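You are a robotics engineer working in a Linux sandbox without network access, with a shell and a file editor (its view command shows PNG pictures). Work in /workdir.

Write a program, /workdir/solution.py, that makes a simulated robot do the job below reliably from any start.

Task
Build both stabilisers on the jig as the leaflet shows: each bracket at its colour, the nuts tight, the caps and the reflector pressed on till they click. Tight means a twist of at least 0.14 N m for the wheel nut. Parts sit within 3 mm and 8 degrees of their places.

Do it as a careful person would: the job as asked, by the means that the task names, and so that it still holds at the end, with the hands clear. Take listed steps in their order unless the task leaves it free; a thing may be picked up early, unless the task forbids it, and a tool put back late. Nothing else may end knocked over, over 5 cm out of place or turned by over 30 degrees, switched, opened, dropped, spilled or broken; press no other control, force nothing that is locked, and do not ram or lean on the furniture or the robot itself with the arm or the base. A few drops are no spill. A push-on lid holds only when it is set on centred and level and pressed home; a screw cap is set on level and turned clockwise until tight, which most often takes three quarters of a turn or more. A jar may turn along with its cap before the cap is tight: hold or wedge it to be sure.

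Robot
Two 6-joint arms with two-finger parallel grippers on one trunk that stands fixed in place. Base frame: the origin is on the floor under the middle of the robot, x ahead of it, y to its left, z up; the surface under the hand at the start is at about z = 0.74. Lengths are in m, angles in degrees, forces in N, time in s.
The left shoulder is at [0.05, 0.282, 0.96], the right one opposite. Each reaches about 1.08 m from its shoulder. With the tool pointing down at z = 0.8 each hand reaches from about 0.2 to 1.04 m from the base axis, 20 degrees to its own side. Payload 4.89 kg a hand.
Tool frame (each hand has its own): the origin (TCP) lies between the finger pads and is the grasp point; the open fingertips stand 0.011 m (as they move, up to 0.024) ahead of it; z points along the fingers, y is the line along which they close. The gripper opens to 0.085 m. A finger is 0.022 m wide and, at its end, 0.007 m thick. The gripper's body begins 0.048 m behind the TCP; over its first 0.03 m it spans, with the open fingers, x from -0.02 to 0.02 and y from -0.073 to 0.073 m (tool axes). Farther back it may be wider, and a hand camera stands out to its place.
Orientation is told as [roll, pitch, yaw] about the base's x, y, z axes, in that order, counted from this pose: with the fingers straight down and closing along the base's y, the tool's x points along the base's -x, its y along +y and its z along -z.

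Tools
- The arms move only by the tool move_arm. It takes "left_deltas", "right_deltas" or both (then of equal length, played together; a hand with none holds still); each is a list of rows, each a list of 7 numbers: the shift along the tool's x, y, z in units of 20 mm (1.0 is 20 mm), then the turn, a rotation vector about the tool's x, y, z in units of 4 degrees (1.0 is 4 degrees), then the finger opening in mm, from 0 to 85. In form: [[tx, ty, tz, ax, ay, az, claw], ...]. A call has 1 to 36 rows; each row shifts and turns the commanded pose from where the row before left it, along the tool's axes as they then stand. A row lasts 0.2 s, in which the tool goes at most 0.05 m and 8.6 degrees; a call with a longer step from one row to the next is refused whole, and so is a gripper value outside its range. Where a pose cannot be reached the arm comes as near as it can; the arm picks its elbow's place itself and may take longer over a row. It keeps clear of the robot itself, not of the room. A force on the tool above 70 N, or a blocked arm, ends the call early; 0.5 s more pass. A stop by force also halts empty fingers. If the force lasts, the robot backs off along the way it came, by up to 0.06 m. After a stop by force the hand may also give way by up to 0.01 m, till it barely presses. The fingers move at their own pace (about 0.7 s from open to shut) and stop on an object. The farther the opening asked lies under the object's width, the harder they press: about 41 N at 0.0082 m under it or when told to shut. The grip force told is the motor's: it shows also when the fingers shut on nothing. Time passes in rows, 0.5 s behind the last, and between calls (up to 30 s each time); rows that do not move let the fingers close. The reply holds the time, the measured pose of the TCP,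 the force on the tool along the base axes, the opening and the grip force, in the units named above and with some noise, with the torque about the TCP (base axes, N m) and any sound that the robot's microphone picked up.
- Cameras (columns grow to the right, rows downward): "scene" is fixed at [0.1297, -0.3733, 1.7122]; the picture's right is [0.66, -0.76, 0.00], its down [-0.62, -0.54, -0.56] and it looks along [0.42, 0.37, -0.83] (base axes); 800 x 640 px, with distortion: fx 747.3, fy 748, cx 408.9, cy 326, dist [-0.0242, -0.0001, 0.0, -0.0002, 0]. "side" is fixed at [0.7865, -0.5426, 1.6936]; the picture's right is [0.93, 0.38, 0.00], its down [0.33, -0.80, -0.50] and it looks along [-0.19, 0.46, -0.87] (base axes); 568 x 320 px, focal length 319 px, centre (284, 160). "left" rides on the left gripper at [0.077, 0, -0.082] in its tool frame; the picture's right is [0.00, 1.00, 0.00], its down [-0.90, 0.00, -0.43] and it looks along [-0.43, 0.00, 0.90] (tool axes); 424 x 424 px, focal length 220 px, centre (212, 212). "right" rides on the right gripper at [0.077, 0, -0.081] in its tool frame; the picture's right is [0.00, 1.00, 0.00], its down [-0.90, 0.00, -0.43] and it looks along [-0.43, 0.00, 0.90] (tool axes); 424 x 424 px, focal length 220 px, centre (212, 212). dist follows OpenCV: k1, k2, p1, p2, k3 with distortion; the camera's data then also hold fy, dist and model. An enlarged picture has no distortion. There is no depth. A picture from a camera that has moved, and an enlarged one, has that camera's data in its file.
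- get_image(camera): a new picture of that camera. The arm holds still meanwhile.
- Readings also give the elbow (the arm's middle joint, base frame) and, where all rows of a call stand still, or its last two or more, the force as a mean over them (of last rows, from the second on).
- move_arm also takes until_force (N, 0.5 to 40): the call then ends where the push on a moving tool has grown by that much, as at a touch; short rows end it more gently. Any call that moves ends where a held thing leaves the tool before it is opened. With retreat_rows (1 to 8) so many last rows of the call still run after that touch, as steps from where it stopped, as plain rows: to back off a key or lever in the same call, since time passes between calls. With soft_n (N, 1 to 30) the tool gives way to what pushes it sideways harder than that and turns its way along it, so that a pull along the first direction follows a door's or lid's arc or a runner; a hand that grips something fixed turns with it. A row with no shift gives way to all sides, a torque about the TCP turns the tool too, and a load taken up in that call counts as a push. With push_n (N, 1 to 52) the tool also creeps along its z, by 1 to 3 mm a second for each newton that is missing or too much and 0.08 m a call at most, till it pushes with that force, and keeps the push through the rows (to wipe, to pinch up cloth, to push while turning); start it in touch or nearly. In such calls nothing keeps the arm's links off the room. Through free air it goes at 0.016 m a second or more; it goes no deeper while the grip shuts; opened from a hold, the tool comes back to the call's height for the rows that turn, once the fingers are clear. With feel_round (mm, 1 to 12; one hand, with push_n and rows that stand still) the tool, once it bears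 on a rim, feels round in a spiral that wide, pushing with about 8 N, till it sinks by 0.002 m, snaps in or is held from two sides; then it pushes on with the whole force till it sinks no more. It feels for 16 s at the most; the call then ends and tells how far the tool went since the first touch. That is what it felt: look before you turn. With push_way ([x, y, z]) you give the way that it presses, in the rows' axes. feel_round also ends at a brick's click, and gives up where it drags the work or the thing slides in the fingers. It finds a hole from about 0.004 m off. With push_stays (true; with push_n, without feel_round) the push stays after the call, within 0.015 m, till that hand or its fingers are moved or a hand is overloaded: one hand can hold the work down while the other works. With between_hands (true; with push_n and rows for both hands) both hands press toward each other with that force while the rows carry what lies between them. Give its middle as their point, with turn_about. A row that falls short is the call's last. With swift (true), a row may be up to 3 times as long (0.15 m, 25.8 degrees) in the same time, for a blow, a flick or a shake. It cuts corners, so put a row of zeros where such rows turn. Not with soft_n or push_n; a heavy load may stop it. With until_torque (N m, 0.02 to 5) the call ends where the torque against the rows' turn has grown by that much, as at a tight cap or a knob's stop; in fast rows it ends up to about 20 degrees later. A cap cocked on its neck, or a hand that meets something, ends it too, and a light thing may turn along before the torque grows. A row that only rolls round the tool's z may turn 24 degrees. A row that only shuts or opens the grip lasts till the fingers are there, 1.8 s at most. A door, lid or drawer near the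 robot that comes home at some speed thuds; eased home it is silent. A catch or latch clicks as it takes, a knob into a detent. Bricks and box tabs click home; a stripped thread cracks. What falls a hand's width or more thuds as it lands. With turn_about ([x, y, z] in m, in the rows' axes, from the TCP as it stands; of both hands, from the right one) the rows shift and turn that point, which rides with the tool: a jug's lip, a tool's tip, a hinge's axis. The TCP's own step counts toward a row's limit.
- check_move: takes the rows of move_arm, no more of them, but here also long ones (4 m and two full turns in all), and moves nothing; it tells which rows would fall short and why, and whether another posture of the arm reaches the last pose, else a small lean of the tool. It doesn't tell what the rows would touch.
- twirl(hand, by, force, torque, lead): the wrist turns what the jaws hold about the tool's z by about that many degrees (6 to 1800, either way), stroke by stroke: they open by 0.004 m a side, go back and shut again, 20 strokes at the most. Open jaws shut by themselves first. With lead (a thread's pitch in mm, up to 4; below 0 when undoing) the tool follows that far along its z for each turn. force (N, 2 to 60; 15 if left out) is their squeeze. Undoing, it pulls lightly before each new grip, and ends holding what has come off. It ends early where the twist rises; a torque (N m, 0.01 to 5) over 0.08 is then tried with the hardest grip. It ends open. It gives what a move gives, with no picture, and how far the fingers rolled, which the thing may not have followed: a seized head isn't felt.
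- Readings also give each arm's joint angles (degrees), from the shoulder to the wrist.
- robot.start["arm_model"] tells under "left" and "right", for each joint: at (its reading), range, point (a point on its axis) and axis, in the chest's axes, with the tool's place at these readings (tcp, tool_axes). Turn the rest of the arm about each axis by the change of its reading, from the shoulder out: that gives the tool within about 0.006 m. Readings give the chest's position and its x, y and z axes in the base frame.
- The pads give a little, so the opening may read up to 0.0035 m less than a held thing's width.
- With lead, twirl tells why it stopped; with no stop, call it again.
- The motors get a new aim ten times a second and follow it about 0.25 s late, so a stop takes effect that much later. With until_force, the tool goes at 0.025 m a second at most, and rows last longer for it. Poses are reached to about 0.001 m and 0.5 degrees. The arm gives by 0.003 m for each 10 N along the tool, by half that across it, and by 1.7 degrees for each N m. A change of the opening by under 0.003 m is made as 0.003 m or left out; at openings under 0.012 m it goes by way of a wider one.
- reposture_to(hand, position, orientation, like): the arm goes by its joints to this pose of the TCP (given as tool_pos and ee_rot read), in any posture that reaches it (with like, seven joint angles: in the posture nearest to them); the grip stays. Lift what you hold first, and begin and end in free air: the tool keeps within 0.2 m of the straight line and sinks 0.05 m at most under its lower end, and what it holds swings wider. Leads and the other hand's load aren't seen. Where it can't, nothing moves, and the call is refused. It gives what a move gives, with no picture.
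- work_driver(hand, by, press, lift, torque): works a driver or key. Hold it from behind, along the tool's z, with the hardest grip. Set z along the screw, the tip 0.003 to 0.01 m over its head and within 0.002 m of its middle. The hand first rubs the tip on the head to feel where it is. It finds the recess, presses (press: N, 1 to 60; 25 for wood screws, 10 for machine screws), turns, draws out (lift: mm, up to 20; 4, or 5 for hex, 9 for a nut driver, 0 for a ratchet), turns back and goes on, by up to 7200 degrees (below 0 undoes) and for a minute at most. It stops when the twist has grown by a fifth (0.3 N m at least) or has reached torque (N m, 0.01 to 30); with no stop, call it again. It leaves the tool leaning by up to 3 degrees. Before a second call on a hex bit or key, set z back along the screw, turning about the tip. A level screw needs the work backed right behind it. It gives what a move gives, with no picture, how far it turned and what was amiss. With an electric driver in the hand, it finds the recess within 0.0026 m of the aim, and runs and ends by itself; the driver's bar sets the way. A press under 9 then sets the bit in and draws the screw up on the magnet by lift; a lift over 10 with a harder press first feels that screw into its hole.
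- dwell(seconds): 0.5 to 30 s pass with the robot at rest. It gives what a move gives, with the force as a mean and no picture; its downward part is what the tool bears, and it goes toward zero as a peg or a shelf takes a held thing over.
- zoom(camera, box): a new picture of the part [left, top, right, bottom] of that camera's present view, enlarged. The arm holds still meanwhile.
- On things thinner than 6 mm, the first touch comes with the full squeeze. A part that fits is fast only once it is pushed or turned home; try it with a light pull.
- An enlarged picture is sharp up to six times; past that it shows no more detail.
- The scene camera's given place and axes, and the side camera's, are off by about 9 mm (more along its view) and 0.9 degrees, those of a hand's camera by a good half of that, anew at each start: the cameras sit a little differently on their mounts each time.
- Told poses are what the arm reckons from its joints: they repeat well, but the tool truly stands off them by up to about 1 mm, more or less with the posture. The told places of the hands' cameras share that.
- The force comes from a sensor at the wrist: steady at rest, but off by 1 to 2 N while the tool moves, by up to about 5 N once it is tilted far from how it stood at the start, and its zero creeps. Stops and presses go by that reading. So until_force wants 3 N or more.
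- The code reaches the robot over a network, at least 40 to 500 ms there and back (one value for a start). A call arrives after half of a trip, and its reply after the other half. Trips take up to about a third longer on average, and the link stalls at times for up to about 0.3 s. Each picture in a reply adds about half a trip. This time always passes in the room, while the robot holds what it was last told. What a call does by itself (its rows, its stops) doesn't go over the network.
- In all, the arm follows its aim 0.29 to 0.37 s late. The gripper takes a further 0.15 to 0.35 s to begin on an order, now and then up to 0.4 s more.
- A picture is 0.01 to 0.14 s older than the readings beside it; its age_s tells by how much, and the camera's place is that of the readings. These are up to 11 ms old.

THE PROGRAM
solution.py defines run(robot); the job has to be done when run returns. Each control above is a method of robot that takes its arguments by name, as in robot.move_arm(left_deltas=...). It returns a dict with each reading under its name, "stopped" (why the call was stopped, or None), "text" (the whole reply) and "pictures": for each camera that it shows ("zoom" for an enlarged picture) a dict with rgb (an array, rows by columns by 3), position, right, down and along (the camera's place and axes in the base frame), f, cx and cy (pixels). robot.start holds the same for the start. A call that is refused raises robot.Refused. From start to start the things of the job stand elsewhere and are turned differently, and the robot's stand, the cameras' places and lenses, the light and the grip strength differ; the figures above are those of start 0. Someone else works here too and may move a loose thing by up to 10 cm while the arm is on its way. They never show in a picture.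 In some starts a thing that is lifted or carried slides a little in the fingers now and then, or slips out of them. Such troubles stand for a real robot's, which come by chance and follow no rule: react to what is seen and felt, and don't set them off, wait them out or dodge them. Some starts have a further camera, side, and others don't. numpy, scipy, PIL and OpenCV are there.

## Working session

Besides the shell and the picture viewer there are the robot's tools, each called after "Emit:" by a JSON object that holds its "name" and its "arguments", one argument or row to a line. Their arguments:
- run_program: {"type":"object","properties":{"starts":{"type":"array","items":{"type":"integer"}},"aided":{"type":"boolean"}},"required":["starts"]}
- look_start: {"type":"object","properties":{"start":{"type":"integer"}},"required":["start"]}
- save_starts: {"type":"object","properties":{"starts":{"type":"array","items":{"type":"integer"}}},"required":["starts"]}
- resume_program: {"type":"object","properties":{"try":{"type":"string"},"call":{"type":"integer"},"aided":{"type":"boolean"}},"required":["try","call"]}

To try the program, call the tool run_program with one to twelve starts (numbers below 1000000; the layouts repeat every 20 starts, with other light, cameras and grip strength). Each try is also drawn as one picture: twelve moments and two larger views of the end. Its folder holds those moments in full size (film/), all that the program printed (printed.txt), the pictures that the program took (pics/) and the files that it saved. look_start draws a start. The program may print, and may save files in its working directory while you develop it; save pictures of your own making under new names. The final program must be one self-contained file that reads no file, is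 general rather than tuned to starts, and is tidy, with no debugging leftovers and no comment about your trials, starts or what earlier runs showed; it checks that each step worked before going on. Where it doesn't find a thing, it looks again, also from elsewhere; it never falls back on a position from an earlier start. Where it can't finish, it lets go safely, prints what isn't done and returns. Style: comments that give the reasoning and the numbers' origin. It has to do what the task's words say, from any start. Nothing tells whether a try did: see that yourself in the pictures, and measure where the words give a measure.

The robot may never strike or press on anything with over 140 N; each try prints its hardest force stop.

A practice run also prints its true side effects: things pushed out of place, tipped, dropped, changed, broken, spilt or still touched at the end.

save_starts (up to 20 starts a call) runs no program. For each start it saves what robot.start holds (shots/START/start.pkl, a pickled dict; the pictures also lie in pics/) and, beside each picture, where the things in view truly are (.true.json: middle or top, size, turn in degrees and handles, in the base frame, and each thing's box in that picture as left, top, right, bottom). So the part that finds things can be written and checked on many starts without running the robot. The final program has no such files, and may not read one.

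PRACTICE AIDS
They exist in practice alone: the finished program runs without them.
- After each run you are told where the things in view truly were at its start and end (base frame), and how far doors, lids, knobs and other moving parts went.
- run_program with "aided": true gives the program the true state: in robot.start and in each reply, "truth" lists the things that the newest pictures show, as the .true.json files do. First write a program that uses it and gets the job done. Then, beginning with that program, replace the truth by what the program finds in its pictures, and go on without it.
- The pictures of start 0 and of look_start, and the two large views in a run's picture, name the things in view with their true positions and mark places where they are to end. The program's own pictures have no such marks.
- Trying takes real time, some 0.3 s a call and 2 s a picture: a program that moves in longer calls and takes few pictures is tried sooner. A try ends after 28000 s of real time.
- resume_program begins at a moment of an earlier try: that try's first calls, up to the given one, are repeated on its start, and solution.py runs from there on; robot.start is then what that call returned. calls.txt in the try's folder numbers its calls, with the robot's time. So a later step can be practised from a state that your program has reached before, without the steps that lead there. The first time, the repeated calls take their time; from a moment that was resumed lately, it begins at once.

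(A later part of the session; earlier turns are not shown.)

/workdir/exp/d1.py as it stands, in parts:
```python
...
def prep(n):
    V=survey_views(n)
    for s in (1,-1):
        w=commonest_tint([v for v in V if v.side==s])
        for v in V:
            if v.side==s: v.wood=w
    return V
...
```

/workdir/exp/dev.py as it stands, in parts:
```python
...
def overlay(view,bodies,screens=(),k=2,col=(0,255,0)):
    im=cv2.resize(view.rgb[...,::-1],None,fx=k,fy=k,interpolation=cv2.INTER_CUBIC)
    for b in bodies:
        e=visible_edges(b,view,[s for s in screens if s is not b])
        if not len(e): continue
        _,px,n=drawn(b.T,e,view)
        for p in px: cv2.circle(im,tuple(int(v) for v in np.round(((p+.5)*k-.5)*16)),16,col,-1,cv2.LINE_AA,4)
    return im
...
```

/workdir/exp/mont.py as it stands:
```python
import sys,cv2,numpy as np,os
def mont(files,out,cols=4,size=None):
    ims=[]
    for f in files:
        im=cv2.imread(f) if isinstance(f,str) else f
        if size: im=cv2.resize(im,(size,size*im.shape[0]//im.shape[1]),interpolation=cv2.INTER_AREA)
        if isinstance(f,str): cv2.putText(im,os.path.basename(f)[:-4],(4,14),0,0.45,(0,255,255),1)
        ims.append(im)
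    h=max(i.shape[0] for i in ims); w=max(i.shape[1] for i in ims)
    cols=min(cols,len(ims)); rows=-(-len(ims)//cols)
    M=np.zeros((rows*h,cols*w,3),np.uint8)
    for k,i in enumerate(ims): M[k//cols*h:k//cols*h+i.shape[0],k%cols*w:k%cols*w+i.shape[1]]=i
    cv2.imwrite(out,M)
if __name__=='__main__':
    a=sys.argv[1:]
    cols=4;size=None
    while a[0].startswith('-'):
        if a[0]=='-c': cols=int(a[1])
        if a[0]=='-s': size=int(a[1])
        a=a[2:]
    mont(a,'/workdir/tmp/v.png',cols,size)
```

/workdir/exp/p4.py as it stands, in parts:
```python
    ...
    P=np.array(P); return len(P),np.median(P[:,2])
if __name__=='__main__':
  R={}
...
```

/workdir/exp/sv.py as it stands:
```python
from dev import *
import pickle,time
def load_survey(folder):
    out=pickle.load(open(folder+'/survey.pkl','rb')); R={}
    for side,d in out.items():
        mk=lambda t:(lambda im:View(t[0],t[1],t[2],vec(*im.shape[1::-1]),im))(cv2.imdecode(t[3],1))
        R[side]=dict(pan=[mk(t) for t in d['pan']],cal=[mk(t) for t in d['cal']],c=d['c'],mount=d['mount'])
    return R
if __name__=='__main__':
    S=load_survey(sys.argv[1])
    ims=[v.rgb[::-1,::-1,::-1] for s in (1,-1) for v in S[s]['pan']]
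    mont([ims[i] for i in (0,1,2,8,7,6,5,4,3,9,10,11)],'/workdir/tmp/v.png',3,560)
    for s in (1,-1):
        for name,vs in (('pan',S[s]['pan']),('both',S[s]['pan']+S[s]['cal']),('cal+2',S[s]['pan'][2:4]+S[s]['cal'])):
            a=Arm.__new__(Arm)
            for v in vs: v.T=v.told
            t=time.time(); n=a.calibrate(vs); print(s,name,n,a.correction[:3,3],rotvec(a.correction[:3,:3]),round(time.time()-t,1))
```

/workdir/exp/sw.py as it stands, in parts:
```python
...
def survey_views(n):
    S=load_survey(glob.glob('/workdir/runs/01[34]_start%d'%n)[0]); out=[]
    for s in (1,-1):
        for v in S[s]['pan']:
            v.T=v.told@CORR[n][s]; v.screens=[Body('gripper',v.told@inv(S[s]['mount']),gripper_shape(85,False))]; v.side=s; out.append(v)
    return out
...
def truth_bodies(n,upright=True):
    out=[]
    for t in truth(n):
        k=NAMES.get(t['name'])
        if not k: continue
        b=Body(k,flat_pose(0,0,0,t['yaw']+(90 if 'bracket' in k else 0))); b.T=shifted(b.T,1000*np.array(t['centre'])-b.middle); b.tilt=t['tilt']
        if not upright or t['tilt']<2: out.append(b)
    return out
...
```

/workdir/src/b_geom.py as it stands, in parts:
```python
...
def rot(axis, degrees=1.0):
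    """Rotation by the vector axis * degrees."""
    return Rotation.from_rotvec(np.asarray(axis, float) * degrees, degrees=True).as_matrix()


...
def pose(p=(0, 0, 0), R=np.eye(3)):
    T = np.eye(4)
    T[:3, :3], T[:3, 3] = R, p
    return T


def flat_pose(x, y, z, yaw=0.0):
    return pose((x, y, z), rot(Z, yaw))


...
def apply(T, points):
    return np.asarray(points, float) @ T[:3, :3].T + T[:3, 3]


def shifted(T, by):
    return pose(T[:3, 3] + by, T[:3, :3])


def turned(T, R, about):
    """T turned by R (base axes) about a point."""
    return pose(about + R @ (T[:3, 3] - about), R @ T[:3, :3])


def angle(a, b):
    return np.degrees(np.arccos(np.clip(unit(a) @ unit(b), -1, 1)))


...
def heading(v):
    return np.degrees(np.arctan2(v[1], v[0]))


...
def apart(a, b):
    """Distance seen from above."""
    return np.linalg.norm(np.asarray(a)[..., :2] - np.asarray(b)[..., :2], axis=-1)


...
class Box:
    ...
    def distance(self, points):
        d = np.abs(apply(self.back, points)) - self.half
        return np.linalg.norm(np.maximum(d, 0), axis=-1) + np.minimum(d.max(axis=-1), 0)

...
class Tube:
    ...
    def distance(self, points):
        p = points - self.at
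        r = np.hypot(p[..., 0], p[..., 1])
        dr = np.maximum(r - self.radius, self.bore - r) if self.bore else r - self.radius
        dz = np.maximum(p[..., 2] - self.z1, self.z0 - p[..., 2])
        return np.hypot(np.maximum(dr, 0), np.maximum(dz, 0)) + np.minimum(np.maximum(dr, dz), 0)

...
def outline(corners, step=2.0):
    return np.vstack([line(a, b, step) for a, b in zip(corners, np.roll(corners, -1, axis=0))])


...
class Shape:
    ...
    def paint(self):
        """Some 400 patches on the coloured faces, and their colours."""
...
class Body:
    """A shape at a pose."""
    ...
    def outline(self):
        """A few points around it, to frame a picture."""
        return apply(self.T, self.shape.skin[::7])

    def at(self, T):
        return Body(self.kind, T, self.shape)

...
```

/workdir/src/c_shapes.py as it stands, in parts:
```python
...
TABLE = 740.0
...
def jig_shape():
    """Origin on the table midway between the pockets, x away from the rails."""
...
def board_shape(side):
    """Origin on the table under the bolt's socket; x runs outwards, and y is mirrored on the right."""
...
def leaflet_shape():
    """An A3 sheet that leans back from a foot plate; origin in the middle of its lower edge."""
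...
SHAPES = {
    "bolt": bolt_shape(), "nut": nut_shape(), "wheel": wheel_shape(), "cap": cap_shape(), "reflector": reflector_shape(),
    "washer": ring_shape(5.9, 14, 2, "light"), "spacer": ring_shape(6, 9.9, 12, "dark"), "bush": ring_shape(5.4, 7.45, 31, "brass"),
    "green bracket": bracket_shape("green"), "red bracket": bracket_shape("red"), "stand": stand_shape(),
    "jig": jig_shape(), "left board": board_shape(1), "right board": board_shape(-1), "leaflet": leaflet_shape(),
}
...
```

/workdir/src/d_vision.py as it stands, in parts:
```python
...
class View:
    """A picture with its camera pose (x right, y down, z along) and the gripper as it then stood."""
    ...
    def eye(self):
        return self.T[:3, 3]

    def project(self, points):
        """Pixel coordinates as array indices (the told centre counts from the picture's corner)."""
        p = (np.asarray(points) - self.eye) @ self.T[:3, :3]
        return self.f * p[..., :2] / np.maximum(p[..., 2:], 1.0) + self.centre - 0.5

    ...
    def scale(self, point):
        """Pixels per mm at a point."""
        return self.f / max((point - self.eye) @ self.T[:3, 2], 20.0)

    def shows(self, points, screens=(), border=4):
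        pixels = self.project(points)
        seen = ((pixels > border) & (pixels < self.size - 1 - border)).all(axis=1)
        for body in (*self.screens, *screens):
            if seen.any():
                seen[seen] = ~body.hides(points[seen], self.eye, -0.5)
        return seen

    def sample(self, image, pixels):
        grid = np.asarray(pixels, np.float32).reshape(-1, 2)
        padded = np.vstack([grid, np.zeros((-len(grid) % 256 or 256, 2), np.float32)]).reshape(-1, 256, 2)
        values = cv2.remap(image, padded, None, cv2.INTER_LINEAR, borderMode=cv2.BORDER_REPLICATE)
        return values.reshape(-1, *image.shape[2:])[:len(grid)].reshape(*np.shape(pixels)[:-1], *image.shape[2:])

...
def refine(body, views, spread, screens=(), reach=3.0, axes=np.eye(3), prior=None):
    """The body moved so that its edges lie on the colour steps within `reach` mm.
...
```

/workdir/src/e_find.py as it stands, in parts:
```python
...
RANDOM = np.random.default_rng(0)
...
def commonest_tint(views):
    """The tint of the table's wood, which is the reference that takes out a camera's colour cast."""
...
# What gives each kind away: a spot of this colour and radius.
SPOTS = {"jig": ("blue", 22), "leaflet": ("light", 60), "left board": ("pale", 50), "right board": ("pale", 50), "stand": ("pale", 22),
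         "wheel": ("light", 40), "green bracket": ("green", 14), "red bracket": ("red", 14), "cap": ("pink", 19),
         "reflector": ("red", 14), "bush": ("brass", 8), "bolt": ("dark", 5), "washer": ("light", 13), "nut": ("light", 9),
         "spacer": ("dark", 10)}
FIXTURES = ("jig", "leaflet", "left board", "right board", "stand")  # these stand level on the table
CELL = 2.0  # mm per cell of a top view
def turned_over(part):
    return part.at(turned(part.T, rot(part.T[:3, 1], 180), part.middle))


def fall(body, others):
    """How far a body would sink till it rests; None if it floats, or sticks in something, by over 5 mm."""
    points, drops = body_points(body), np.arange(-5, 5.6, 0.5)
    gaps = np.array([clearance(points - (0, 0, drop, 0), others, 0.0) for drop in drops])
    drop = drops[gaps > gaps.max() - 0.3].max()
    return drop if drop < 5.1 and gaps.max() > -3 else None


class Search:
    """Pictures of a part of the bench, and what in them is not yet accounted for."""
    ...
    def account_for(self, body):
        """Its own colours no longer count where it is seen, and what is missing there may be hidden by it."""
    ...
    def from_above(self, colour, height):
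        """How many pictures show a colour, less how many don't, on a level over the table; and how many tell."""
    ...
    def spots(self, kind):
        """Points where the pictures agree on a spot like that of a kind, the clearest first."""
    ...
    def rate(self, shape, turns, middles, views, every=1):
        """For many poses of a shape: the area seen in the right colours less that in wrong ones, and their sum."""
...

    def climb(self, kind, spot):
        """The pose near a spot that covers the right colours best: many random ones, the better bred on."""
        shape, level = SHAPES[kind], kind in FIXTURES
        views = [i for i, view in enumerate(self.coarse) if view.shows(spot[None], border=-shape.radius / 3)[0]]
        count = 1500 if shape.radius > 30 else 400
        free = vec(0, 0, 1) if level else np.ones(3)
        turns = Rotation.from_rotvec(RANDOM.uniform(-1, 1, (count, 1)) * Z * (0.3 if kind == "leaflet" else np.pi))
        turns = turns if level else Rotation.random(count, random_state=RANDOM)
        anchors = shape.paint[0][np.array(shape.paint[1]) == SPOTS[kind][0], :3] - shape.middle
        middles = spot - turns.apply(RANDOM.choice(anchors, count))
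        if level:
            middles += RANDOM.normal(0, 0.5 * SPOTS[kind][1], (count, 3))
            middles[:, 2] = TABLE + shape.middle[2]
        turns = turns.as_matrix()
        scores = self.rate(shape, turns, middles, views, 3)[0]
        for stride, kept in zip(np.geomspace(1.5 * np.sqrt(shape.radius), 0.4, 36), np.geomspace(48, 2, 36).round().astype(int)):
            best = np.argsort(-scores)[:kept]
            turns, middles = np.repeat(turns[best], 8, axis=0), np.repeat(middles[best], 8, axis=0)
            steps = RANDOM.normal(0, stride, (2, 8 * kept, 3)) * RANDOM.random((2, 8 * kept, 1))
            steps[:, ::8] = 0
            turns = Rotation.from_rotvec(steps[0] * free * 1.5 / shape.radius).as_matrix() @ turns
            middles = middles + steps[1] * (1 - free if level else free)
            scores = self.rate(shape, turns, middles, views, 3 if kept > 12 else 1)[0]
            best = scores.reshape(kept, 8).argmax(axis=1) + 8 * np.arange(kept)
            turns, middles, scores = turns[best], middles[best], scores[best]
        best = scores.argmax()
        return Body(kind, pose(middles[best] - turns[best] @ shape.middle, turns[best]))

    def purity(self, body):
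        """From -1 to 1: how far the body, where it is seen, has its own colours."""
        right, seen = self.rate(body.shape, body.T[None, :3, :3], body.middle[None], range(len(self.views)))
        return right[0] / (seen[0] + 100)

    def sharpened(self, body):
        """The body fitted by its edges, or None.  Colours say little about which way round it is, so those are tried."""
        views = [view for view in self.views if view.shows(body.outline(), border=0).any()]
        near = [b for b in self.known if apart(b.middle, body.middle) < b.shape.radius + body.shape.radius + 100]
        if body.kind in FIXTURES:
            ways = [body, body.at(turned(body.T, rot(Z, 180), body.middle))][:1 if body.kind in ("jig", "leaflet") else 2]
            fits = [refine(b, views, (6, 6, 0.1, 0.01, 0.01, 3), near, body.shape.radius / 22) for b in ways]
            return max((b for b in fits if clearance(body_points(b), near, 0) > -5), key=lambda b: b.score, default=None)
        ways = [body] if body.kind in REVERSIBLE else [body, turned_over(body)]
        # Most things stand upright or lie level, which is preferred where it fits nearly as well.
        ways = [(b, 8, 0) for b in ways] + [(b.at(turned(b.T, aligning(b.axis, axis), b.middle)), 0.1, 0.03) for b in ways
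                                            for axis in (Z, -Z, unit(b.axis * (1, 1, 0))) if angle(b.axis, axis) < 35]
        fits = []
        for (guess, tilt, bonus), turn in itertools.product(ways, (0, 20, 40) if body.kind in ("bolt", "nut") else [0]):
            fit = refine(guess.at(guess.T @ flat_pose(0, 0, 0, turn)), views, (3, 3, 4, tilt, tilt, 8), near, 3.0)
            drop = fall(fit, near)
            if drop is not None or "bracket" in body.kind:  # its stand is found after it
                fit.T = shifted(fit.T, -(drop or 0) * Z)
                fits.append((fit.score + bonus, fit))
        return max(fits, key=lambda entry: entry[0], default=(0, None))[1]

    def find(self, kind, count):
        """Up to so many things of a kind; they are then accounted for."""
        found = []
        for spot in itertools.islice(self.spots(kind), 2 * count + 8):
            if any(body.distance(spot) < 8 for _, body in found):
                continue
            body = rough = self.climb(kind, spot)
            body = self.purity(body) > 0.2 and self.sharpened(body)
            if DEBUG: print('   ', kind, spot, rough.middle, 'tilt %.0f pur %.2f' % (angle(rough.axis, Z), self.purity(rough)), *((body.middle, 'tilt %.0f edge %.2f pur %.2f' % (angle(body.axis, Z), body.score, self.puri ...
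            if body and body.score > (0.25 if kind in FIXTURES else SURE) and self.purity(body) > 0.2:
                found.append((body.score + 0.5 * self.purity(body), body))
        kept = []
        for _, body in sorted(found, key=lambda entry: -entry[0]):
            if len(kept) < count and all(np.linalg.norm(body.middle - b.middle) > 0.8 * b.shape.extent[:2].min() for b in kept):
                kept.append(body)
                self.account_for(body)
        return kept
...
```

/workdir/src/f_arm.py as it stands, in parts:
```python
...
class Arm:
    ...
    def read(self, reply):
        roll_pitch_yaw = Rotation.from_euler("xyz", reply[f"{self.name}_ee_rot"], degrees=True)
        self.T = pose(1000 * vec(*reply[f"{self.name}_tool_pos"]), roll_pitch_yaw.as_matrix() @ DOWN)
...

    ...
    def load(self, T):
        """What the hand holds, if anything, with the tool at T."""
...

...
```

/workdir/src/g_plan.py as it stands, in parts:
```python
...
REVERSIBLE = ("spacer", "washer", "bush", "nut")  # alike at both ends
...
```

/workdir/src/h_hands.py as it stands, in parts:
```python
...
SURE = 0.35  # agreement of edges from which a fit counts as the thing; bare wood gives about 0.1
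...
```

```bash
cd /workdir/exp; python3 d1.py 0 | cut -c1-150 | head -48; cat > d2.py <<'E'
exec(open('/workdir/exp/d1.py').read().split("if __name__")[0])
n=int(sys.argv[1]); V=prep(n); B=[Body(k,T) for k,T,s in pickle.load(open('/workdir/tmp/det%d.pkl'%n,'rb'))]
mont([overlay(V[int(i)],B,B,k=1)[::-1,::-1] for i in sys.argv[2:]],'/workdir/tmp/v.png',2,900)
E
python3 d2.py 0 4 9
```

```text
    jig [692. -34. 790.] [627.93  40.86 770.5 ] tilt 0 pur 0.65 [626.54  40.52 770.83] tilt 0 edge 0.54 pur 0.61
    jig [652. -34. 804.] [628.25  41.14 770.5 ] tilt 0 pur 0.65 [626.54  40.52 770.83] tilt 0 edge 0.54 pur 0.61
    jig [648. 118. 804.] [627.68  41.38 770.5 ] tilt 0 pur 0.65 [626.54  40.52 770.83] tilt 0 edge 0.54 pur 0.61
jig 1 3.4s
    wheel [754. 412. 748.] [752.81 411.4  743.85] tilt 178 pur 0.96
    wheel [ 824. -272.  748.] [ 818.1  -266.22  746.16] tilt 178 pur 0.98
    wheel [636. 648. 804.] [650.24 691.5  766.97] tilt 131 pur 0.54
    wheel [ 818. -490.  748.] [ 867.82 -519.77  736.54] tilt 161 pur 0.45
    wheel [702. 648. 804.] [666.3  696.68 749.34] tilt 158 pur 0.48 [665.28 695.96 754.95] tilt 0 edge 0.03 pur 0.26
    wheel [622. 220. 790.] [607.84 206.92 814.1 ] tilt 59 pur -0.01
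    wheel [ 652. -144.  790.] [ 646.26 -129.29  792.05] tilt 109 pur -0.06
    wheel [812. 232. 748.] [889.73 193.86 753.12] tilt 147 pur 0.38 [889.48 193.83 755.03] tilt 180 edge 0.12 pur 0.30
    wheel [634. 316. 748.] [628.53 302.19 758.6 ] tilt 64 pur -0.08
    wheel [798.  18. 776.] [821.12  17.8  778.46] tilt 162 pur 0.42
    wheel [ 810. -122.  776.] [ 876.56 -132.57  751.33] tilt 139 pur 0.64
    wheel [352. 648. 804.] [363.28 664.32 834.35] tilt 112 pur 0.60
wheel 0 4.4s
    leaflet [756. 416. 748.] [871.76  84.7  871.41] tilt 0 pur 0.75 [877.27  62.87 871.42] tilt 0 edge 0.59 pur 0.79
    leaflet [ 836. -504.  748.] [ 869.34 -664.05  871.41] tilt 0 pur 0.80 [ 874.72 -669.3   871.41] tilt 0 edge 0.64 pur 0.70
    leaflet [ 824. -272.  748.] [874.3  -11.73 871.41] tilt 0 pur 0.59 [876.92 -13.61 871.42] tilt 0 edge 0.40 pur 0.55
    leaflet [1040. -396.  748.] [1091.23 -304.92  871.41] tilt 0 pur 0.77 [1087.97 -304.58  871.41] tilt 0 edge 0.34 pur 0.70
    leaflet [1032.  550.  748.] [1087.45  388.88  871.41] tilt 0 pur 0.77 [1086.81  381.91  871.41] tilt 0 edge 0.39 pur 0.74
    leaflet [ 980. -750.  748.] [1081.52 -477.45  871.41] tilt 0 pur 0.74 [1087.75 -475.93  871.41] tilt 0 edge 0.35 pur 0.70
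leaflet 2 2.1s
    left board [474. 322. 748.] [475.24 268.12 752.  ] tilt 0 pur 0.68 [477.29 266.82 752.04] tilt 0 edge 0.36 pur 0.59
    left board [ 530. -244.  748.] [ 544.82 -225.98  752.  ] tilt 0 pur 0.64 [ 542.93 -224.42  752.  ] tilt 0 edge 0.29 pur 0.56
    left board [ 980. -224.  748.] [888.73 -99.25 752.  ] tilt 0 pur 0.70
left board 1 1.1s
    right board [ 530. -244.  748.] [ 544.71 -222.93  752.  ] tilt 0 pur 0.66 [ 545.02 -224.43  752.02] tilt 0 edge 0.42 pur 0.58
    right board [620. 318. 748.] [480.23 268.62 752.  ] tilt 0 pur 0.88 [478.97 267.35 751.98] tilt 0 edge 0.34 pur 0.83
    right board [ 980. -224.  748.] [889.63 -99.07 752.  ] tilt 0 pur 0.70
right board 1 1.3s
    green bracket [628. 272. 762.] [629.08 268.42 769.51] tilt 4 pur 0.90 [627.9  268.54 769.83] tilt 0 edge 0.67 pur 0.91
    green bracket [ 624. -614.  776.] [ 603.59 -643.3   789.39] tilt 108 pur -0.10
    green bracket [ 650. -624.  748.] [ 616.49 -633.62  746.26] tilt 107 pur -0.35
    green bracket [ 596. -632.  776.] [ 606.73 -648.59  777.68] tilt 108 pur -0.02
    green bracket [ 602. -660.  762.] [ 604.3 -659.1  784.2] tilt 98 pur -0.03
    green bracket [ 596. -600.  804.] [ 606.27 -614.84  835.08] tilt 113 pur -0.21
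    green bracket [ 604. -688.  748.] [ 599.76 -659.46  793.05] tilt 89 pur -0.09
    green bracket [600. 276. 804.] [628.   268.26 769.88] tilt 10 pur 0.88 [627.9  268.54 769.83] tilt 0 edge 0.67 pur 0.91
green bracket 1 2.4s
    red bracket [ 544. -338.  748.] [ 542.82 -332.22  754.12] tilt 109 pur -0.23
    red bracket [ 648. -192.  776.] [ 650.46 -192.03  772.55] tilt 2 pur 0.91 [ 650.68 -192.54  770.14] tilt 0 edge 0.69 pur 0.87
    red bracket [ 710. -806.  776.] [ 684.21 -789.5   779.67] tilt 68 pur 0.23 [ 684.78 -788.55  779.39] tilt 113 edge 0.09 pur 0.12
    red bracket [ 684. -780.  790.] [ 679.37 -779.68  798.82] tilt 115 pur 0.32 [ 677.85 -780.    796.69] tilt 60 edge 0.11 pur 0.18
    red bracket [ 682. -808.  748.] [ 679.4  -810.67  752.88] tilt 61 pur 0.29 [ 679.56 -811.67  751.  ] tilt 62 edge 0.12 pur 0.26
    red bracket [ 722. -834.  748.] [ 701.89 -820.47  746.32] tilt 124 pur 0.22 [ 701.09 -821.15  746.28] tilt 54 edge 0.12 pur 0.11
    red bracket [ 540. -768.  804.] [ 541.77 -824.08  823.48] tilt 72 pur 0.49 [ 539.76 -824.74  825.84] tilt 68 edge 0.26 pur 0.33Traceback (most recent call last):
  File "/workdir/exp/d2.py", line 1, in <module>
    exec(open('/workdir/exp/d1.py').read().split("if __name__")[0])
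    ~~~~^^^^^^^^^^^^^^^^^^^^^^^^^^^^^^^^^^^^^^^^^^^^^^^^^^^^^^^^^^^
  File "<string>", line 2
    exec(open('/workdir/exp/dev.py').read()); exec(open('/workdir/exp/sv.py').read().split("
                                                                                           ^
SyntaxError: unterminated string literal (detected at line 2)
```

```bash
cd /workdir && python3 - <<'E'
s=open('src/c_shapes.py').read()
s=s.replace('''    "jig": jig_shape(), "left board": board_shape(1), "right board": board_shape(-1), "leaflet": leaflet_shape(),''','''    "jig": jig_shape(), "board": board_shape(1), "mirrored board": board_shape(-1), "leaflet": leaflet_shape(),''')
open('src/c_shapes.py','w').write(s)
s=open('src/e_find.py').read()
s=s.replace('"left board": ("pale", 50), "right board": ("pale", 50),','"board": ("pale", 50),')
s=s.replace('("jig", "leaflet", "left board", "right board", "stand")','("jig", "leaflet", "board", "stand")')
s=s.replace('''    return part.at(turned(part.T, rot(part.T[:3, 1], 180), part.middle))
''','''    """The part upside down, with much the same outline."""
    patches = part.shape.paint[0]
    middle = np.average(patches[:, :3], axis=0, weights=np.linalg.norm(patches[:, 3:], axis=1))
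    return part.at(turned(part.T, rot(part.T[:3, 1], 180), apply(part.T, middle * (part.kind.endswith("bracket"), 0, 1))))
''')
s=s.replace('''        return right[0] / (seen[0] + 100)''','''        return right[0] / (seen[0] + 0.3 * body.shape.radius ** 2)''')
s=s.replace('''            ways = [body, body.at(turned(body.T, rot(Z, 180), body.middle))][:1 if body.kind in ("jig", "leaflet") else 2]
''','''            shapes = [body.shape, SHAPES["mirrored board"]] if body.kind == "board" else [body.shape]
            ways = [Body(body.kind, pose(body.middle, body.T[:3, :3] @ rot(Z, turn)) @ pose(-shape.middle), shape)
                    for shape in shapes for turn in ((0, 180) if body.kind in ("board", "stand") else [0])]
''')
open('src/e_find.py','w').write(s)
E
cd exp; cat > dev.py.new <<'E'
E
rm dev.py.new; cat > d1.py <<'E'
from sw import *
import dev
STOCK={"jig":1,"wheel":2,"leaflet":2,"board":2,"green bracket":1,"red bracket":1,"stand":2,"cap":2,"reflector":1,"bush":2,"bolt":2,"washer":4,"nut":2,"spacer":2}
def prep(n):
    V=survey_views(n)
    for s in (1,-1):
        w=commonest_tint([v for v in V if v.side==s])
        for v in V:
            if v.side==s: v.wood=w
    return V
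def detect(n,show=()):
    V=prep(n); S=Search(V,(250,-900),(1150,650))
    for k,c in STOCK.items():
        dev.DEBUG=k in show; t=time.time(); f=S.find(k,c)
        if dev.DEBUG:
            print(k,len(f),'%.1fs'%(time.time()-t)); show.remove(k)
            if not show: break
    return V,S
def report(n,S):
    bad=[]
    for k,c in STOCK.items():
        m=sum(b.kind==k for b in S.known)
        if m<c: bad.append('%s %d/%d'%(k,m,c))
    for t in truth_bodies(n,False):
        c=[b for b in S.known if b.kind==t.kind]
        if not c: continue
        b=min(c,key=lambda b:np.linalg.norm(b.middle-t.middle)); d=np.linalg.norm(b.middle-t.middle); tilt=angle(b.axis,Z)
        if t.kind in REVERSIBLE: tilt=min(tilt,180-tilt); t.tilt=min(t.tilt,180-t.tilt)
        if d>3.5 or abs(tilt-t.tilt)>6: bad.append('%s %s off %.1f tilt %.0f/%.0f'%(t.kind,t.middle.round(),d,tilt,t.tilt))
    for b in S.known:
        if b.kind=='board' and min([apart(b.T[:3,3],x.middle) for x in truth_bodies(n,False) if x.kind=='bolt'])>5: bad.append('board variant')
    return bad
def load_det(n): return [Body(k,T,SHAPES[sh]) for k,T,sh in pickle.load(open('/workdir/tmp/det%d.pkl'%n,'rb'))]
if __name__=='__main__':
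  if not sys.argv[-1].isdigit(): detect(int(sys.argv[1]),sys.argv[2:])
  else:
    for n in map(int,sys.argv[1:]):
        t=time.time(); V,S=detect(n); print(n,'%.0fs'%(time.time()-t),report(n,S),'min',*['%s %.2f'%(b.kind,b.score) for b in sorted(S.known,key=lambda b:b.score)[:3]],flush=True)
        pickle.dump([(b.kind,b.T,[k for k,v in SHAPES.items() if v is b.shape][0]) for b in S.known],open('/workdir/tmp/det%d.pkl'%n,'wb'))
E
cat > d2.py <<'E'
from d1 import *
n=int(sys.argv[1]); V=prep(n); B=load_det(n)
mont([overlay(V[int(i)],B,B,k=1)[::-1,::-1] for i in sys.argv[2:]],'/workdir/tmp/v.png',2,900)
E
cat > all.sh <<'E'
#!/bin/bash
cd /workdir/exp; export OMP_NUM_THREADS=1 OPENBLAS_NUM_THREADS=1
(python3 d1.py 0 1 2 3 4 5 6 7 8 9 > ../tmp/a.txt 2>&1 & python3 d1.py 10 11 12 13 14 15 16 17 18 19 > ../tmp/b.txt 2>&1; wait); cat ../tmp/a.txt ../tmp/b.txt
E
chmod +x all.sh; python3 d1.py 0 wheel board stand spacer | cut -c1-150
```

```text
    wheel [754. 412. 748.] [752.81 411.4  743.85] tilt 178 pur 0.90 [750.21 410.87 754.91] tilt 0 edge 0.64 pur 0.90
    wheel [ 824. -272.  748.] [ 818.1  -266.22  746.16] tilt 178 pur 0.91 [ 818.45 -267.78  755.18] tilt 0 edge 0.55 pur 0.89
    wheel [636. 648. 804.] [650.24 691.5  766.97] tilt 131 pur 0.47
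    wheel [ 818. -490.  748.] [ 867.82 -519.77  736.54] tilt 161 pur 0.40
    wheel [702. 648. 804.] [666.3  696.68 749.34] tilt 158 pur 0.42 [664.6  693.7  755.08] tilt 0 edge 0.03 pur 0.23
    wheel [622. 220. 790.] [607.84 206.92 814.1 ] tilt 59 pur -0.01
    wheel [ 652. -144.  790.] [ 646.26 -129.29  792.05] tilt 109 pur -0.05
    wheel [812. 232. 748.] [889.73 193.86 753.12] tilt 147 pur 0.35 [889.48 193.83 755.03] tilt 180 edge 0.12 pur 0.28
    wheel [634. 316. 748.] [628.53 302.19 758.6 ] tilt 64 pur -0.07
    wheel [798.  18. 776.] [821.12  17.8  778.46] tilt 162 pur 0.39
    wheel [ 810. -122.  776.] [ 876.56 -132.57  751.33] tilt 139 pur 0.59
    wheel [352. 648. 804.] [363.28 664.32 834.35] tilt 112 pur 0.44
wheel 2 4.3s
    board [474. 322. 748.] [475.24 268.12 752.  ] tilt 0 pur 0.64 [477.29 266.82 752.04] tilt 0 edge 0.36 pur 0.55
    board [ 530. -244.  748.] [ 544.82 -225.98  752.  ] tilt 0 pur 0.61 [ 545.02 -224.43  752.02] tilt 0 edge 0.42 pur 0.55
    board [744. 404. 748.] [787.88 452.89 752.  ] tilt 0 pur -0.65
board 2 1.4s
    stand [620. 266. 748.] [627.22 279.66 764.  ] tilt 0 pur 0.13
    stand [ 650. -264.  748.] [ 653.17 -198.29  764.  ] tilt 0 pur 0.10
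    stand [628. 342. 748.] [627.32 280.13 764.  ] tilt 0 pur 0.12
    stand [ 642. -170.  748.] [ 652.88 -211.99  764.  ] tilt 0 pur 0.09
    stand [ 638. -132.  748.] [ 653.25 -202.59  764.  ] tilt 0 pur 0.15
    stand [ 640. -226.  748.] [ 653.25 -198.58  764.  ] tilt 0 pur 0.01
    stand [ 848. -250.  748.] [ 829.1  -259.65  764.  ] tilt 0 pur -0.30
    stand [728. 390. 748.] [766.91 424.47 764.  ] tilt 0 pur -0.29
    stand [756. 442. 748.] [765.11 426.59 764.  ] tilt 0 pur -0.27
    stand [766. 380. 748.] [766.07 426.62 764.  ] tilt 0 pur -0.26
    stand [ 806. -300.  748.] [ 829.83 -251.42  764.  ] tilt 0 pur -0.30
    stand [340. 254. 748.] [213.02 277.2  764.  ] tilt 0 pur 0.02
stand 0 1.6s
    spacer [ 700. -132.  748.] [ 701.   -132.01  745.55] tilt 8 pur 0.93 [ 701.09 -131.94  746.15] tilt 0 edge 0.52 pur 0.90
    spacer [416. 314. 748.] [417.78 316.12 745.2 ] tilt 16 pur 0.76 [418.54 316.09 745.75] tilt 0 edge 0.18 pur 0.69
    spacer [ 682. -520.  790.] [ 678.35 -517.08  787.02] tilt 10 pur 0.71
    spacer [ 968. -174.  748.] [ 961.24 -178.31  753.25] tilt 61 pur 0.92 [ 962.97 -177.91  751.54] tilt 61 edge 0.09 pur 0.92
    spacer [ 942. -206.  776.] [ 955.55 -186.71  760.68] tilt 33 pur 0.91
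    spacer [698. -54. 748.] [696.29 -52.08 750.75] tilt 61 pur 0.88
    spacer [444. 192. 748.] [442.14 189.59 753.67] tilt 45 pur 0.89
    spacer [ 970. -204.  748.] [ 963.86 -178.39  751.37] tilt 62 pur 0.92 [ 965.25 -177.97  751.26] tilt 62 edge 0.09 pur 0.92
    spacer [ 654. -648.  762.] [ 654.57 -658.64  752.41] tilt 51 pur 0.82 [ 654.21 -659.01  751.24] tilt 50 edge 0.13 pur 0.81
    spacer [ 600. -520.  790.] [ 599.44 -522.43  799.69] tilt 76 pur 0.85
    spacer [674. -58. 776.] [691.11 -54.08 756.32] tilt 126 pur 0.89
    spacer [ 650. -180.  762.] [ 648.44 -175.96  769.81] tilt 10 pur 0.83
spacer 1 3.0s
```

```bash
cd /workdir && python3 - <<'E'
s=open('src/e_find.py').read()
a=s.index('    def climb'); 
s=s[:a]+'''    def climb(self, kind, spot, posture):
        """The pose near a spot that covers the right colours best: many random ones, the better bred on.

        With a posture (a rotation) only its turns about the vertical are tried."""
        shape, views = SHAPES[kind], [i for i, view in enumerate(self.coarse) if view.shows(spot[None], border=-10)[0]]
        count, rounds = round(shape.radius * (8 if posture is not None else 20)) + 100, 20 if posture is not None else 32
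        shifting, turning = np.ones(3) - Z * (kind in FIXTURES), Z if posture is not None else np.ones(3)
        if posture is None:
            turns = Rotation.from_quat(RANDOM.normal(size=(count, 4))).as_matrix()
        else:
            turns = rot(RANDOM.uniform(-1, 1, (count, 1)) * Z, 15 if kind == "leaflet" else 180) @ posture
        anchors = shape.paint[0][np.array(shape.paint[1]) == SPOTS[kind][0], :3] - shape.middle
        middles = RANDOM.normal(spot, 0.4 * SPOTS[kind][1], (count, 3)) - np.einsum("nij,nj->ni", turns, RANDOM.choice(anchors, count))
        middles[:, 2] = TABLE + shape.middle[2] if kind in FIXTURES else middles[:, 2]
        scores = self.rate(shape, turns, middles, views, 3)[0]
        for stride, kept in zip(np.geomspace(1.5 * np.sqrt(shape.radius), 0.5, rounds), np.geomspace(rounds, 1, rounds).astype(int)):
            best = np.argsort(-scores)[:kept]
            steps = RANDOM.normal(0, stride, (2, 10 * kept, 3)) * RANDOM.random((2, 10 * kept, 1))
            steps[:, ::10] = 0
            turns = rot(steps[0] * turning, 80 / shape.radius) @ np.repeat(turns[best], 10, axis=0)
            middles = steps[1] * shifting + np.repeat(middles[best], 10, axis=0)
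            scores = self.rate(shape, turns, middles, views, 3 if kept > 6 else 1)[0]
            best = scores.reshape(kept, 10).argmax(axis=1) + 10 * np.arange(kept)
            turns, middles, scores = turns[best], middles[best], scores[best]
        return Body(kind, pose(middles[0] - turns[0] @ shape.middle, turns[0]))

    def purity(self, body):
        """From -1 to 1: how far the body, where it is seen, has its own colours."""
        right, seen = self.rate(body.shape, body.T[None, :3, :3], body.middle[None], range(len(self.views)))
        return right[0] / (seen[0] + 0.3 * body.shape.radius ** 2)

    def guesses(self, kind, spot):
        """Rough poses of a thing at a spot, each with the degrees by which it may yet tilt."""
        if kind in FIXTURES:
            body = self.climb(kind, spot, np.eye(3))
            shapes = [body.shape, SHAPES["mirrored board"]] if kind == "board" else [body.shape]
            return [(Body(kind, pose(body.middle, body.T[:3, :3] @ rot(Z, turn)) @ pose(-shape.middle), shape), 0)
                    for shape in shapes for turn in ((0, 180) if kind in ("board", "stand") else [0])]
        askew = self.climb(kind, spot, None)
        if self.purity(askew) < 0.2:
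            return []
        guesses = [(askew, 8), (self.climb(kind, spot, np.eye(3)), 0), (self.climb(kind, spot, rot(X, 90)), 2)]
        # Colours say little about which way up a part is, or how a hexagon is turned.
        guesses += [(turned_over(body), tilt) for body, tilt in guesses if kind not in REVERSIBLE]
        return [(body.at(body.T @ flat_pose(0, 0, 0, turn)), tilt) for body, tilt in guesses
                for turn in ((0, 20, 40) if kind in ("bolt", "nut") else [0]) if self.purity(body) > 0.1]

    def best_fit(self, guesses):
        """Of some guesses, the one that rests on something and whose edges fit best; or None."""
        fits = []
        for guess, tilt in guesses:
            views = [view for view in self.views if view.shows(guess.outline(), border=0).any()]
            near = [b for b in self.known if apart(b.middle, guess.middle) < b.shape.radius + guess.shape.radius + 100]
            fixture = guess.kind in FIXTURES
            fit = refine(guess, views, (4, 4, 0 if fixture else 4, tilt, tilt, 8), near, max(3.0, guess.shape.radius / 22))
            drop = fall(fit, near)
            if drop is not None or "bracket" in fit.kind:  # its stand is found after it
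                fit.T = fit.T if fixture or drop is None else shifted(fit.T, -drop * Z)
                if DEBUG: print('      ', guess.middle, tilt, '%.0f' % angle(guess.axis, Z), fit.middle, 'tilt %.0f edge %.2f pur %.2f' % (angle(fit.axis, Z), fit.score, self.purity(fit)))
                if fit.score > (0.25 if fixture else SURE):
                    fits.append((fit.score - 0.005 * tilt, fit))  # most things stand upright or lie level
        return max(fits, key=lambda entry: entry[0], default=(0, None))[1]

    def find(self, kind, count):
        """Up to so many things of a kind, the likeliest; they are then accounted for."""
        found, kept = [], []
        for spot in itertools.islice(self.spots(kind), 2 * count + 8):
            if sum(body.score > 0.55 for body in found) < count and all(body.distance(spot) > 8 for body in found):
                if DEBUG: print('   ', kind, spot)
                body = self.best_fit(self.guesses(kind, spot))
                if body and self.purity(body) > 0.2:
                    twins = [b for b in found if np.linalg.norm(b.middle - body.middle) < 0.8 * body.shape.extent[:2].min()]
                    found = [b for b in found if b not in twins] + [max([body, *twins], key=lambda b: b.score)]
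        found = sorted(found, key=lambda body: -body.score - 0.5 * self.purity(body))[:count]
        for body in found:
            self.account_for(body)
        return found
DEBUG = False
'''
s=s.replace('found, kept = [], []','found = []')
open('src/e_find.py','w').write(s)
s=open('exp/d1.py').read()
s=s.replace('''t=time.time(); f=S.find(k,c)
''','''t=time.time()
        if k=='stand':
            for b in [b for b in S.known if 'bracket' in b.kind and angle(b.axis,Z)<4 and abs(b.T[2,3]-788)<5]:
                st=S.best_fit([(Body('stand',flat_pose(*b.T[:2,3],TABLE,heading(b.T[:3,0]))),0)])
                if st: S.account_for(st); c-=1
        f=S.find(k,c)
''')
open('exp/d1.py','w').write(s)
E
exp/all.sh
```

```text
Shell command timed out.
Tool interaction exceeded 880.0 seconds.
```

```bash

```

```text
(no output)
```

```bash
cd /workdir; ps aux | grep -v grep | grep python | head; cat tmp/a.txt tmp/b.txt | cut -c1-300; tail -5 src/e_find.py; uptime
```

```text
0 50s [] min board 0.36 spacer 0.38 board 0.42
10 47s ['bolt 1/2', 'bolt [471.  53. 785.] off 316.3 tilt 0/0'] min spacer 0.36 board 0.37 board 0.39
        found = sorted(found, key=lambda body: -body.score - 0.5 * self.purity(body))[:count]
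        for body in found:
            self.account_for(body)
        return found
DEBUG = False
 23:09:26 up  2:03,  0 users,  load average: 0.00, 0.00, 0.35
```

```bash
cd /workdir/exp; free -m; export OMP_NUM_THREADS=1 OPENBLAS_NUM_THREADS=1; timeout 150 python3 - <<'E'
from d1 import *
import resource
for n in (1,2):
    t=time.time(); V,S=detect(n); print(n,round(time.time()-t),report(n,S),resource.getrusage(resource.RUSAGE_SELF).ru_maxrss//1000,'MB',flush=True); del V,S
E
```

```text
               total        used        free      shared  buff/cache   available
Mem:            3984         270        3811          13          52        3713
Swap:              0           0           0
1 40 [] 1078 MB
2 37 [] 1163 MB
```

```bash
cd /workdir && python3 - <<'E'
s=open('src/d_vision.py').read()
s=s.replace('''    def sample(self, image, pixels):''','''    def cropped(self, points, margin):
        """The part of the picture around some points, with a margin in mm."""
        pixels, margin = self.project(points), margin * self.scale(points.mean(axis=0)) + 8
        low = np.clip(pixels.min(axis=0) - margin, 0, self.size - 16).astype(int)
        high = np.clip(pixels.max(axis=0) + margin, low + 16, self.size).astype(int)
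        view = View(self.T, self.f, self.centre - low, high - low, self.rgb[low[1]:high[1], low[0]:high[0]])
        view.screens = self.screens
        return view

    def sample(self, image, pixels):''')
open('src/d_vision.py','w').write(s)
s=open('src/e_find.py').read()
s=s.replace('''        fits = []
        for guess, tilt in guesses:
            views = [view for view in self.views if view.shows(guess.outline(), border=0).any()]
''','''        fits, around = [], np.vstack([np.zeros((0, 3)), *(guess.outline() for guess, _ in guesses)])
        views = [view.cropped(around, 15) for view in self.views if view.shows(around, border=0).any()]
        for guess, tilt in guesses:
''')
open('src/e_find.py','w').write(s)
s=open('exp/d1.py').read()
s=s.replace("open('/workdir/tmp/det%d.pkl'%n,'wb'))","open('/workdir/tmp/det%d.pkl'%n,'wb')); del V,S\n    import resource; print(resource.getrusage(resource.RUSAGE_SELF).ru_maxrss//1000,'MB')")
open('exp/d1.py','w').write(s)
E
sed -i 's/python3 d1/timeout 540 python3 d1/g' exp/all.sh; exp/all.sh
```

```text
0 48s [] min board 0.36 spacer 0.38 board 0.42
1 40s [] min jig 0.37 board 0.39 board 0.42
2 34s [] min board 0.37 board 0.41 spacer 0.42
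3 23s [] min board 0.37 board 0.43 stand 0.49
4 46s ['board 1/2', 'bolt 1/2', 'washer 2/4', 'nut 1/2', 'bolt [ 611. -125.  785.] off 379.0 tilt 0/0', 'washer [ 599. -225.  759.] off 478.0 tilt 0/0', 'washer [ 560. -119.  759.] off 366.2 tilt 0/0'] min jig 0.35 board 0.40 spacer 0.43
5 34s ['wheel [1028. -298.  755.] off 3.6 tilt 0/0'] min board 0.34 bolt 0.40 board 0.41
6 48s ['reflector 0/1', 'washer 2/4', 'nut 1/2', 'bolt [ 716. -300.  785.] off 322.3 tilt 0/0', 'washer [ 716. -400.  759.] off 457.4 tilt 0/0', 'washer [ 664. -300.  759.] off 346.5 tilt 0/0', 'board variant'] min board 0.34 bolt 0.37 board 0.39
7 35s [] min board 0.40 board 0.41 jig 0.50
8 49s ['stand 1/2'] min board 0.34 board 0.35 bolt 0.44
9 57s ['board 0/2', 'reflector 0/1', 'bolt 0/2', 'washer 0/4', 'nut 0/2', 'red bracket [ 734. -227.  770.] off 3.6 tilt 0/0', 'cap [439. 316. 764.] off 9.5 tilt 174/0'] min spacer 0.35 spacer 0.36 jig 0.38
510 MB
10 45s ['bolt 1/2', 'bolt [471.  53. 785.] off 316.3 tilt 0/0'] min spacer 0.36 board 0.37 board 0.39
11 50s ['stand 1/2'] min board 0.38 board 0.41 jig 0.46
12 23s [] min board 0.42 board 0.43 stand 0.55
13 36s ['bolt 1/2', 'bolt [444.  35. 785.] off 310.1 tilt 0/0'] min board 0.36 board 0.41 leaflet 0.45
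14 54s ['cap 1/2', 'reflector 0/1', 'washer 2/4', 'bolt [ 670. -305.  785.] off 300.9 tilt 0/0', 'washer [ 670. -405.  759.] off 423.2 tilt 0/0', 'washer [ 618. -305.  759.] off 311.1 tilt 0/0', 'cap [493.  91. 760.] off 474.3 tilt 0/22', 'board variant'] min board 0.31 board 0.40 bolt 0.44
15 49s ['board 0/2', 'cap 1/2', 'bolt 0/2', 'washer 0/4', 'nut 0/2', 'bush [ 545. -289.  747.] off 3.0 tilt 81/90'] min bush 0.43 jig 0.46 spacer 0.48
16 48s ['board 1/2', 'bolt 1/2', 'washer 2/4', 'nut 1/2', 'bolt [ 522. -112.  785.] off 281.8 tilt 0/0', 'washer [ 581. -193.  759.] off 324.6 tilt 0/0', 'washer [ 480. -142.  759.] off 303.4 tilt 0/0'] min board 0.39 jig 0.40 stand 0.46
17 47s ['board 1/2', 'cap 1/2', 'bolt 1/2', 'washer 3/4', 'nut 1/2', 'bolt [523. -72. 785.] off 269.7 tilt 0/0', 'washer [ 516. -172.  759.] off 219.7 tilt 10/0', 'washer [471. -69. 759.] off 173.1 tilt 10/0'] min washer 0.38 board 0.41 spacer 0.46
18 49s ['board 0/2', 'bush 1/2', 'bolt 0/2', 'washer 0/4', 'nut 0/2', 'bush [541. 355. 765.] off 418.0 tilt 0/0', 'cap [536. 302. 764.] off 10.1 tilt 177/0'] min cap 0.45 spacer 0.46 jig 0.47
19 43s ['board 1/2', 'bolt 1/2', 'washer 2/4', 'nut 1/2', 'bolt [463. -64. 785.] off 396.6 tilt 0/0', 'washer [ 515. -149.  759.] off 457.0 tilt 0/0', 'washer [418. -91. 759.] off 419.0 tilt 0/0'] min cap 0.38 board 0.43 spacer 0.50
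442 MB
```

```bash
cd /workdir/exp; export OMP_NUM_THREADS=1 OPENBLAS_NUM_THREADS=1; for n in 9 4 14; do timeout 100 python3 d1.py $n board | cut -c1-150 | head -18; done; cat > d3.py <<'E'
from d1 import *
ims=[]
for n in map(int,sys.argv[2:]):
    S=Search(prep(n),(300,-600),(1050,550)); t,c=S.from_above(sys.argv[1],9); ims.append(cv2.cvtColor(np.clip(128+127*t/(c+.5),0,255).astype(np.uint8).T[::-1,::-1].copy(),cv2.COLOR_GRAY2BGR))
mont(ims,'/workdir/tmp/v.png',3)
E
timeout 100 python3 d3.py pale 9 4 14 15 18 6
```

```text
    board [328. 332. 748.]
       [274.79 349.14 752.  ] 0 0 [274.59 348.63 752.  ] tilt 0 edge 0.03 pur 0.58
       [274.79 349.14 752.  ] 0 0 [274.78 348.04 752.  ] tilt 0 edge 0.02 pur 0.50
       [274.79 349.14 752.  ] 0 0 [274.58 348.73 752.  ] tilt 0 edge 0.02 pur 0.58
       [274.79 349.14 752.  ] 0 0 [273.18 347.16 752.  ] tilt 0 edge 0.02 pur 0.37
    board [ 586. -224.  748.]
       [ 599.53 -252.15  752.  ] 0 0 [ 595.48 -247.85  752.  ] tilt 0 edge 0.30 pur -0.09
       [ 599.53 -252.15  752.  ] 0 0 [ 595.46 -249.82  752.  ] tilt 0 edge 0.25 pur -0.13
       [ 599.53 -252.15  752.  ] 0 0 [ 594.62 -249.44  752.  ] tilt 0 edge 0.36 pur -0.12
       [ 599.53 -252.15  752.  ] 0 0 [ 595.46 -249.88  752.  ] tilt 0 edge 0.29 pur -0.10
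    board [494. 318. 748.]
       [454.28 259.5  752.  ] 0 0 [456.03 255.05 752.  ] tilt 0 edge 0.34 pur 0.07
       [454.28 259.5  752.  ] 0 0 [455.38 255.32 752.  ] tilt 0 edge 0.27 pur 0.07
       [454.28 259.5  752.  ] 0 0 [456.67 253.28 752.  ] tilt 0 edge 0.26 pur 0.05
       [454.28 259.5  752.  ] 0 0 [455.18 255.39 752.  ] tilt 0 edge 0.22 pur 0.06
    board [440. 214. 748.]
       [354.02 267.55 752.  ] 0 0 [354.29 267.9  752.  ] tilt 0 edge 0.03 pur 0.01
       [354.02 267.55 752.  ] 0 0 [352.41 269.38 752.  ] tilt 0 edge 0.06 pur -0.00
    board [484. 366. 748.]
       [502.66 321.51 752.  ] 0 0 [506.   318.72 752.  ] tilt 0 edge 0.40 pur 0.42
       [502.66 321.51 752.  ] 0 0 [504.44 319.33 752.  ] tilt 0 edge 0.28 pur 0.35
       [502.66 321.51 752.  ] 0 0 [504.46 319.32 752.  ] tilt 0 edge 0.29 pur 0.40
       [502.66 321.51 752.  ] 0 0 [504.43 319.34 752.  ] tilt 0 edge 0.25 pur 0.38
    board [ 618. -676.  748.]
       [ 549.72 -709.66  752.  ] 0 0 [ 547.07 -709.56  752.  ] tilt 0 edge 0.08 pur -0.36
       [ 549.72 -709.66  752.  ] 0 0 [ 547.21 -709.67  752.  ] tilt 0 edge 0.07 pur -0.42
       [ 549.72 -709.66  752.  ] 0 0 [ 547.11 -709.29  752.  ] tilt 0 edge 0.06 pur -0.34
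       [ 549.72 -709.66  752.  ] 0 0 [ 546.95 -708.98  752.  ] tilt 0 edge 0.06 pur -0.36
    board [ 570. -186.  748.]
       [ 593.38 -105.68  752.  ] 0 0 [ 587.8  -106.59  752.  ] tilt 0 edge 0.16 pur -0.37
       [ 593.38 -105.68  752.  ] 0 0 [ 587.46 -106.48  752.  ] tilt 0 edge 0.17 pur -0.40
       [ 593.38 -105.68  752.  ] 0 0 [ 587.51 -106.35  752.  ] tilt 0 edge 0.16 pur -0.38
       [ 593.38 -105.68  752.  ] 0 0 [ 590.17 -104.96  752.  ] tilt 0 edge 0.15 pur -0.46
    board [ 590. -270.  748.]
       [ 570.36 -192.91  752.  ] 0 0 [ 575.54 -195.84  752.  ] tilt 0 edge 0.35 pur -0.25
       [ 570.36 -192.91  752.  ] 0 0 [ 575.55 -195.73  752.  ] tilt 0 edge 0.31 pur -0.27
    board [568. 112. 748.]
       [553.37  55.94 752.  ] 0 0 [552.73  54.65 752.  ] tilt 0 edge 0.40 pur 0.44
       [553.37  55.94 752.  ] 0 0 [553.06  55.26 752.  ] tilt 0 edge 0.30 pur 0.39
       [553.37  55.94 752.  ] 0 0 [553.13  55.22 752.  ] tilt 0 edge 0.29 pur 0.43
       [553.37  55.94 752.  ] 0 0 [553.02  55.13 752.  ] tilt 0 edge 0.26 pur 0.38
    board [744. 160. 748.]
    board [ 632. -370.  748.]
       [ 639.42 -383.77  752.  ] 0 0 [ 644.21 -379.51  752.  ] tilt 0 edge 0.31 pur 0.03
       [ 639.42 -383.77  752.  ] 0 0 [ 644.22 -379.51  752.  ] tilt 0 edge 0.29 pur 0.01
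       [ 639.42 -383.77  752.  ] 0 0 [ 643.98 -381.55  752.  ] tilt 0 edge 0.40 pur 0.09
       [ 639.42 -383.77  752.  ] 0 0 [ 644.21 -379.7   752.  ] tilt 0 edge 0.31 pur 0.01
    board [ 642. -288.  748.]
       [ 638.67 -381.9   752.  ] 0 0 [ 644.21 -379.51  752.  ] tilt 0 edge 0.31 pur 0.03
       [ 638.67 -381.9   752.  ] 0 0 [ 644.22 -379.51  752.  ] tilt 0 edge 0.29 pur 0.01
       [ 638.67 -381.9   752.  ] 0 0 [ 643.98 -381.55  752.  ] tilt 0 edge 0.40 pur 0.09
       [ 638.67 -381.9   752.  ] 0 0 [ 644.21 -379.7   752.  ] tilt 0 edge 0.31 pur 0.01
    board [ 616. -454.  748.]
       [ 638.39 -381.81  752.  ] 0 0 [ 644.21 -379.51  752.  ] tilt 0 edge 0.31 pur 0.03
```

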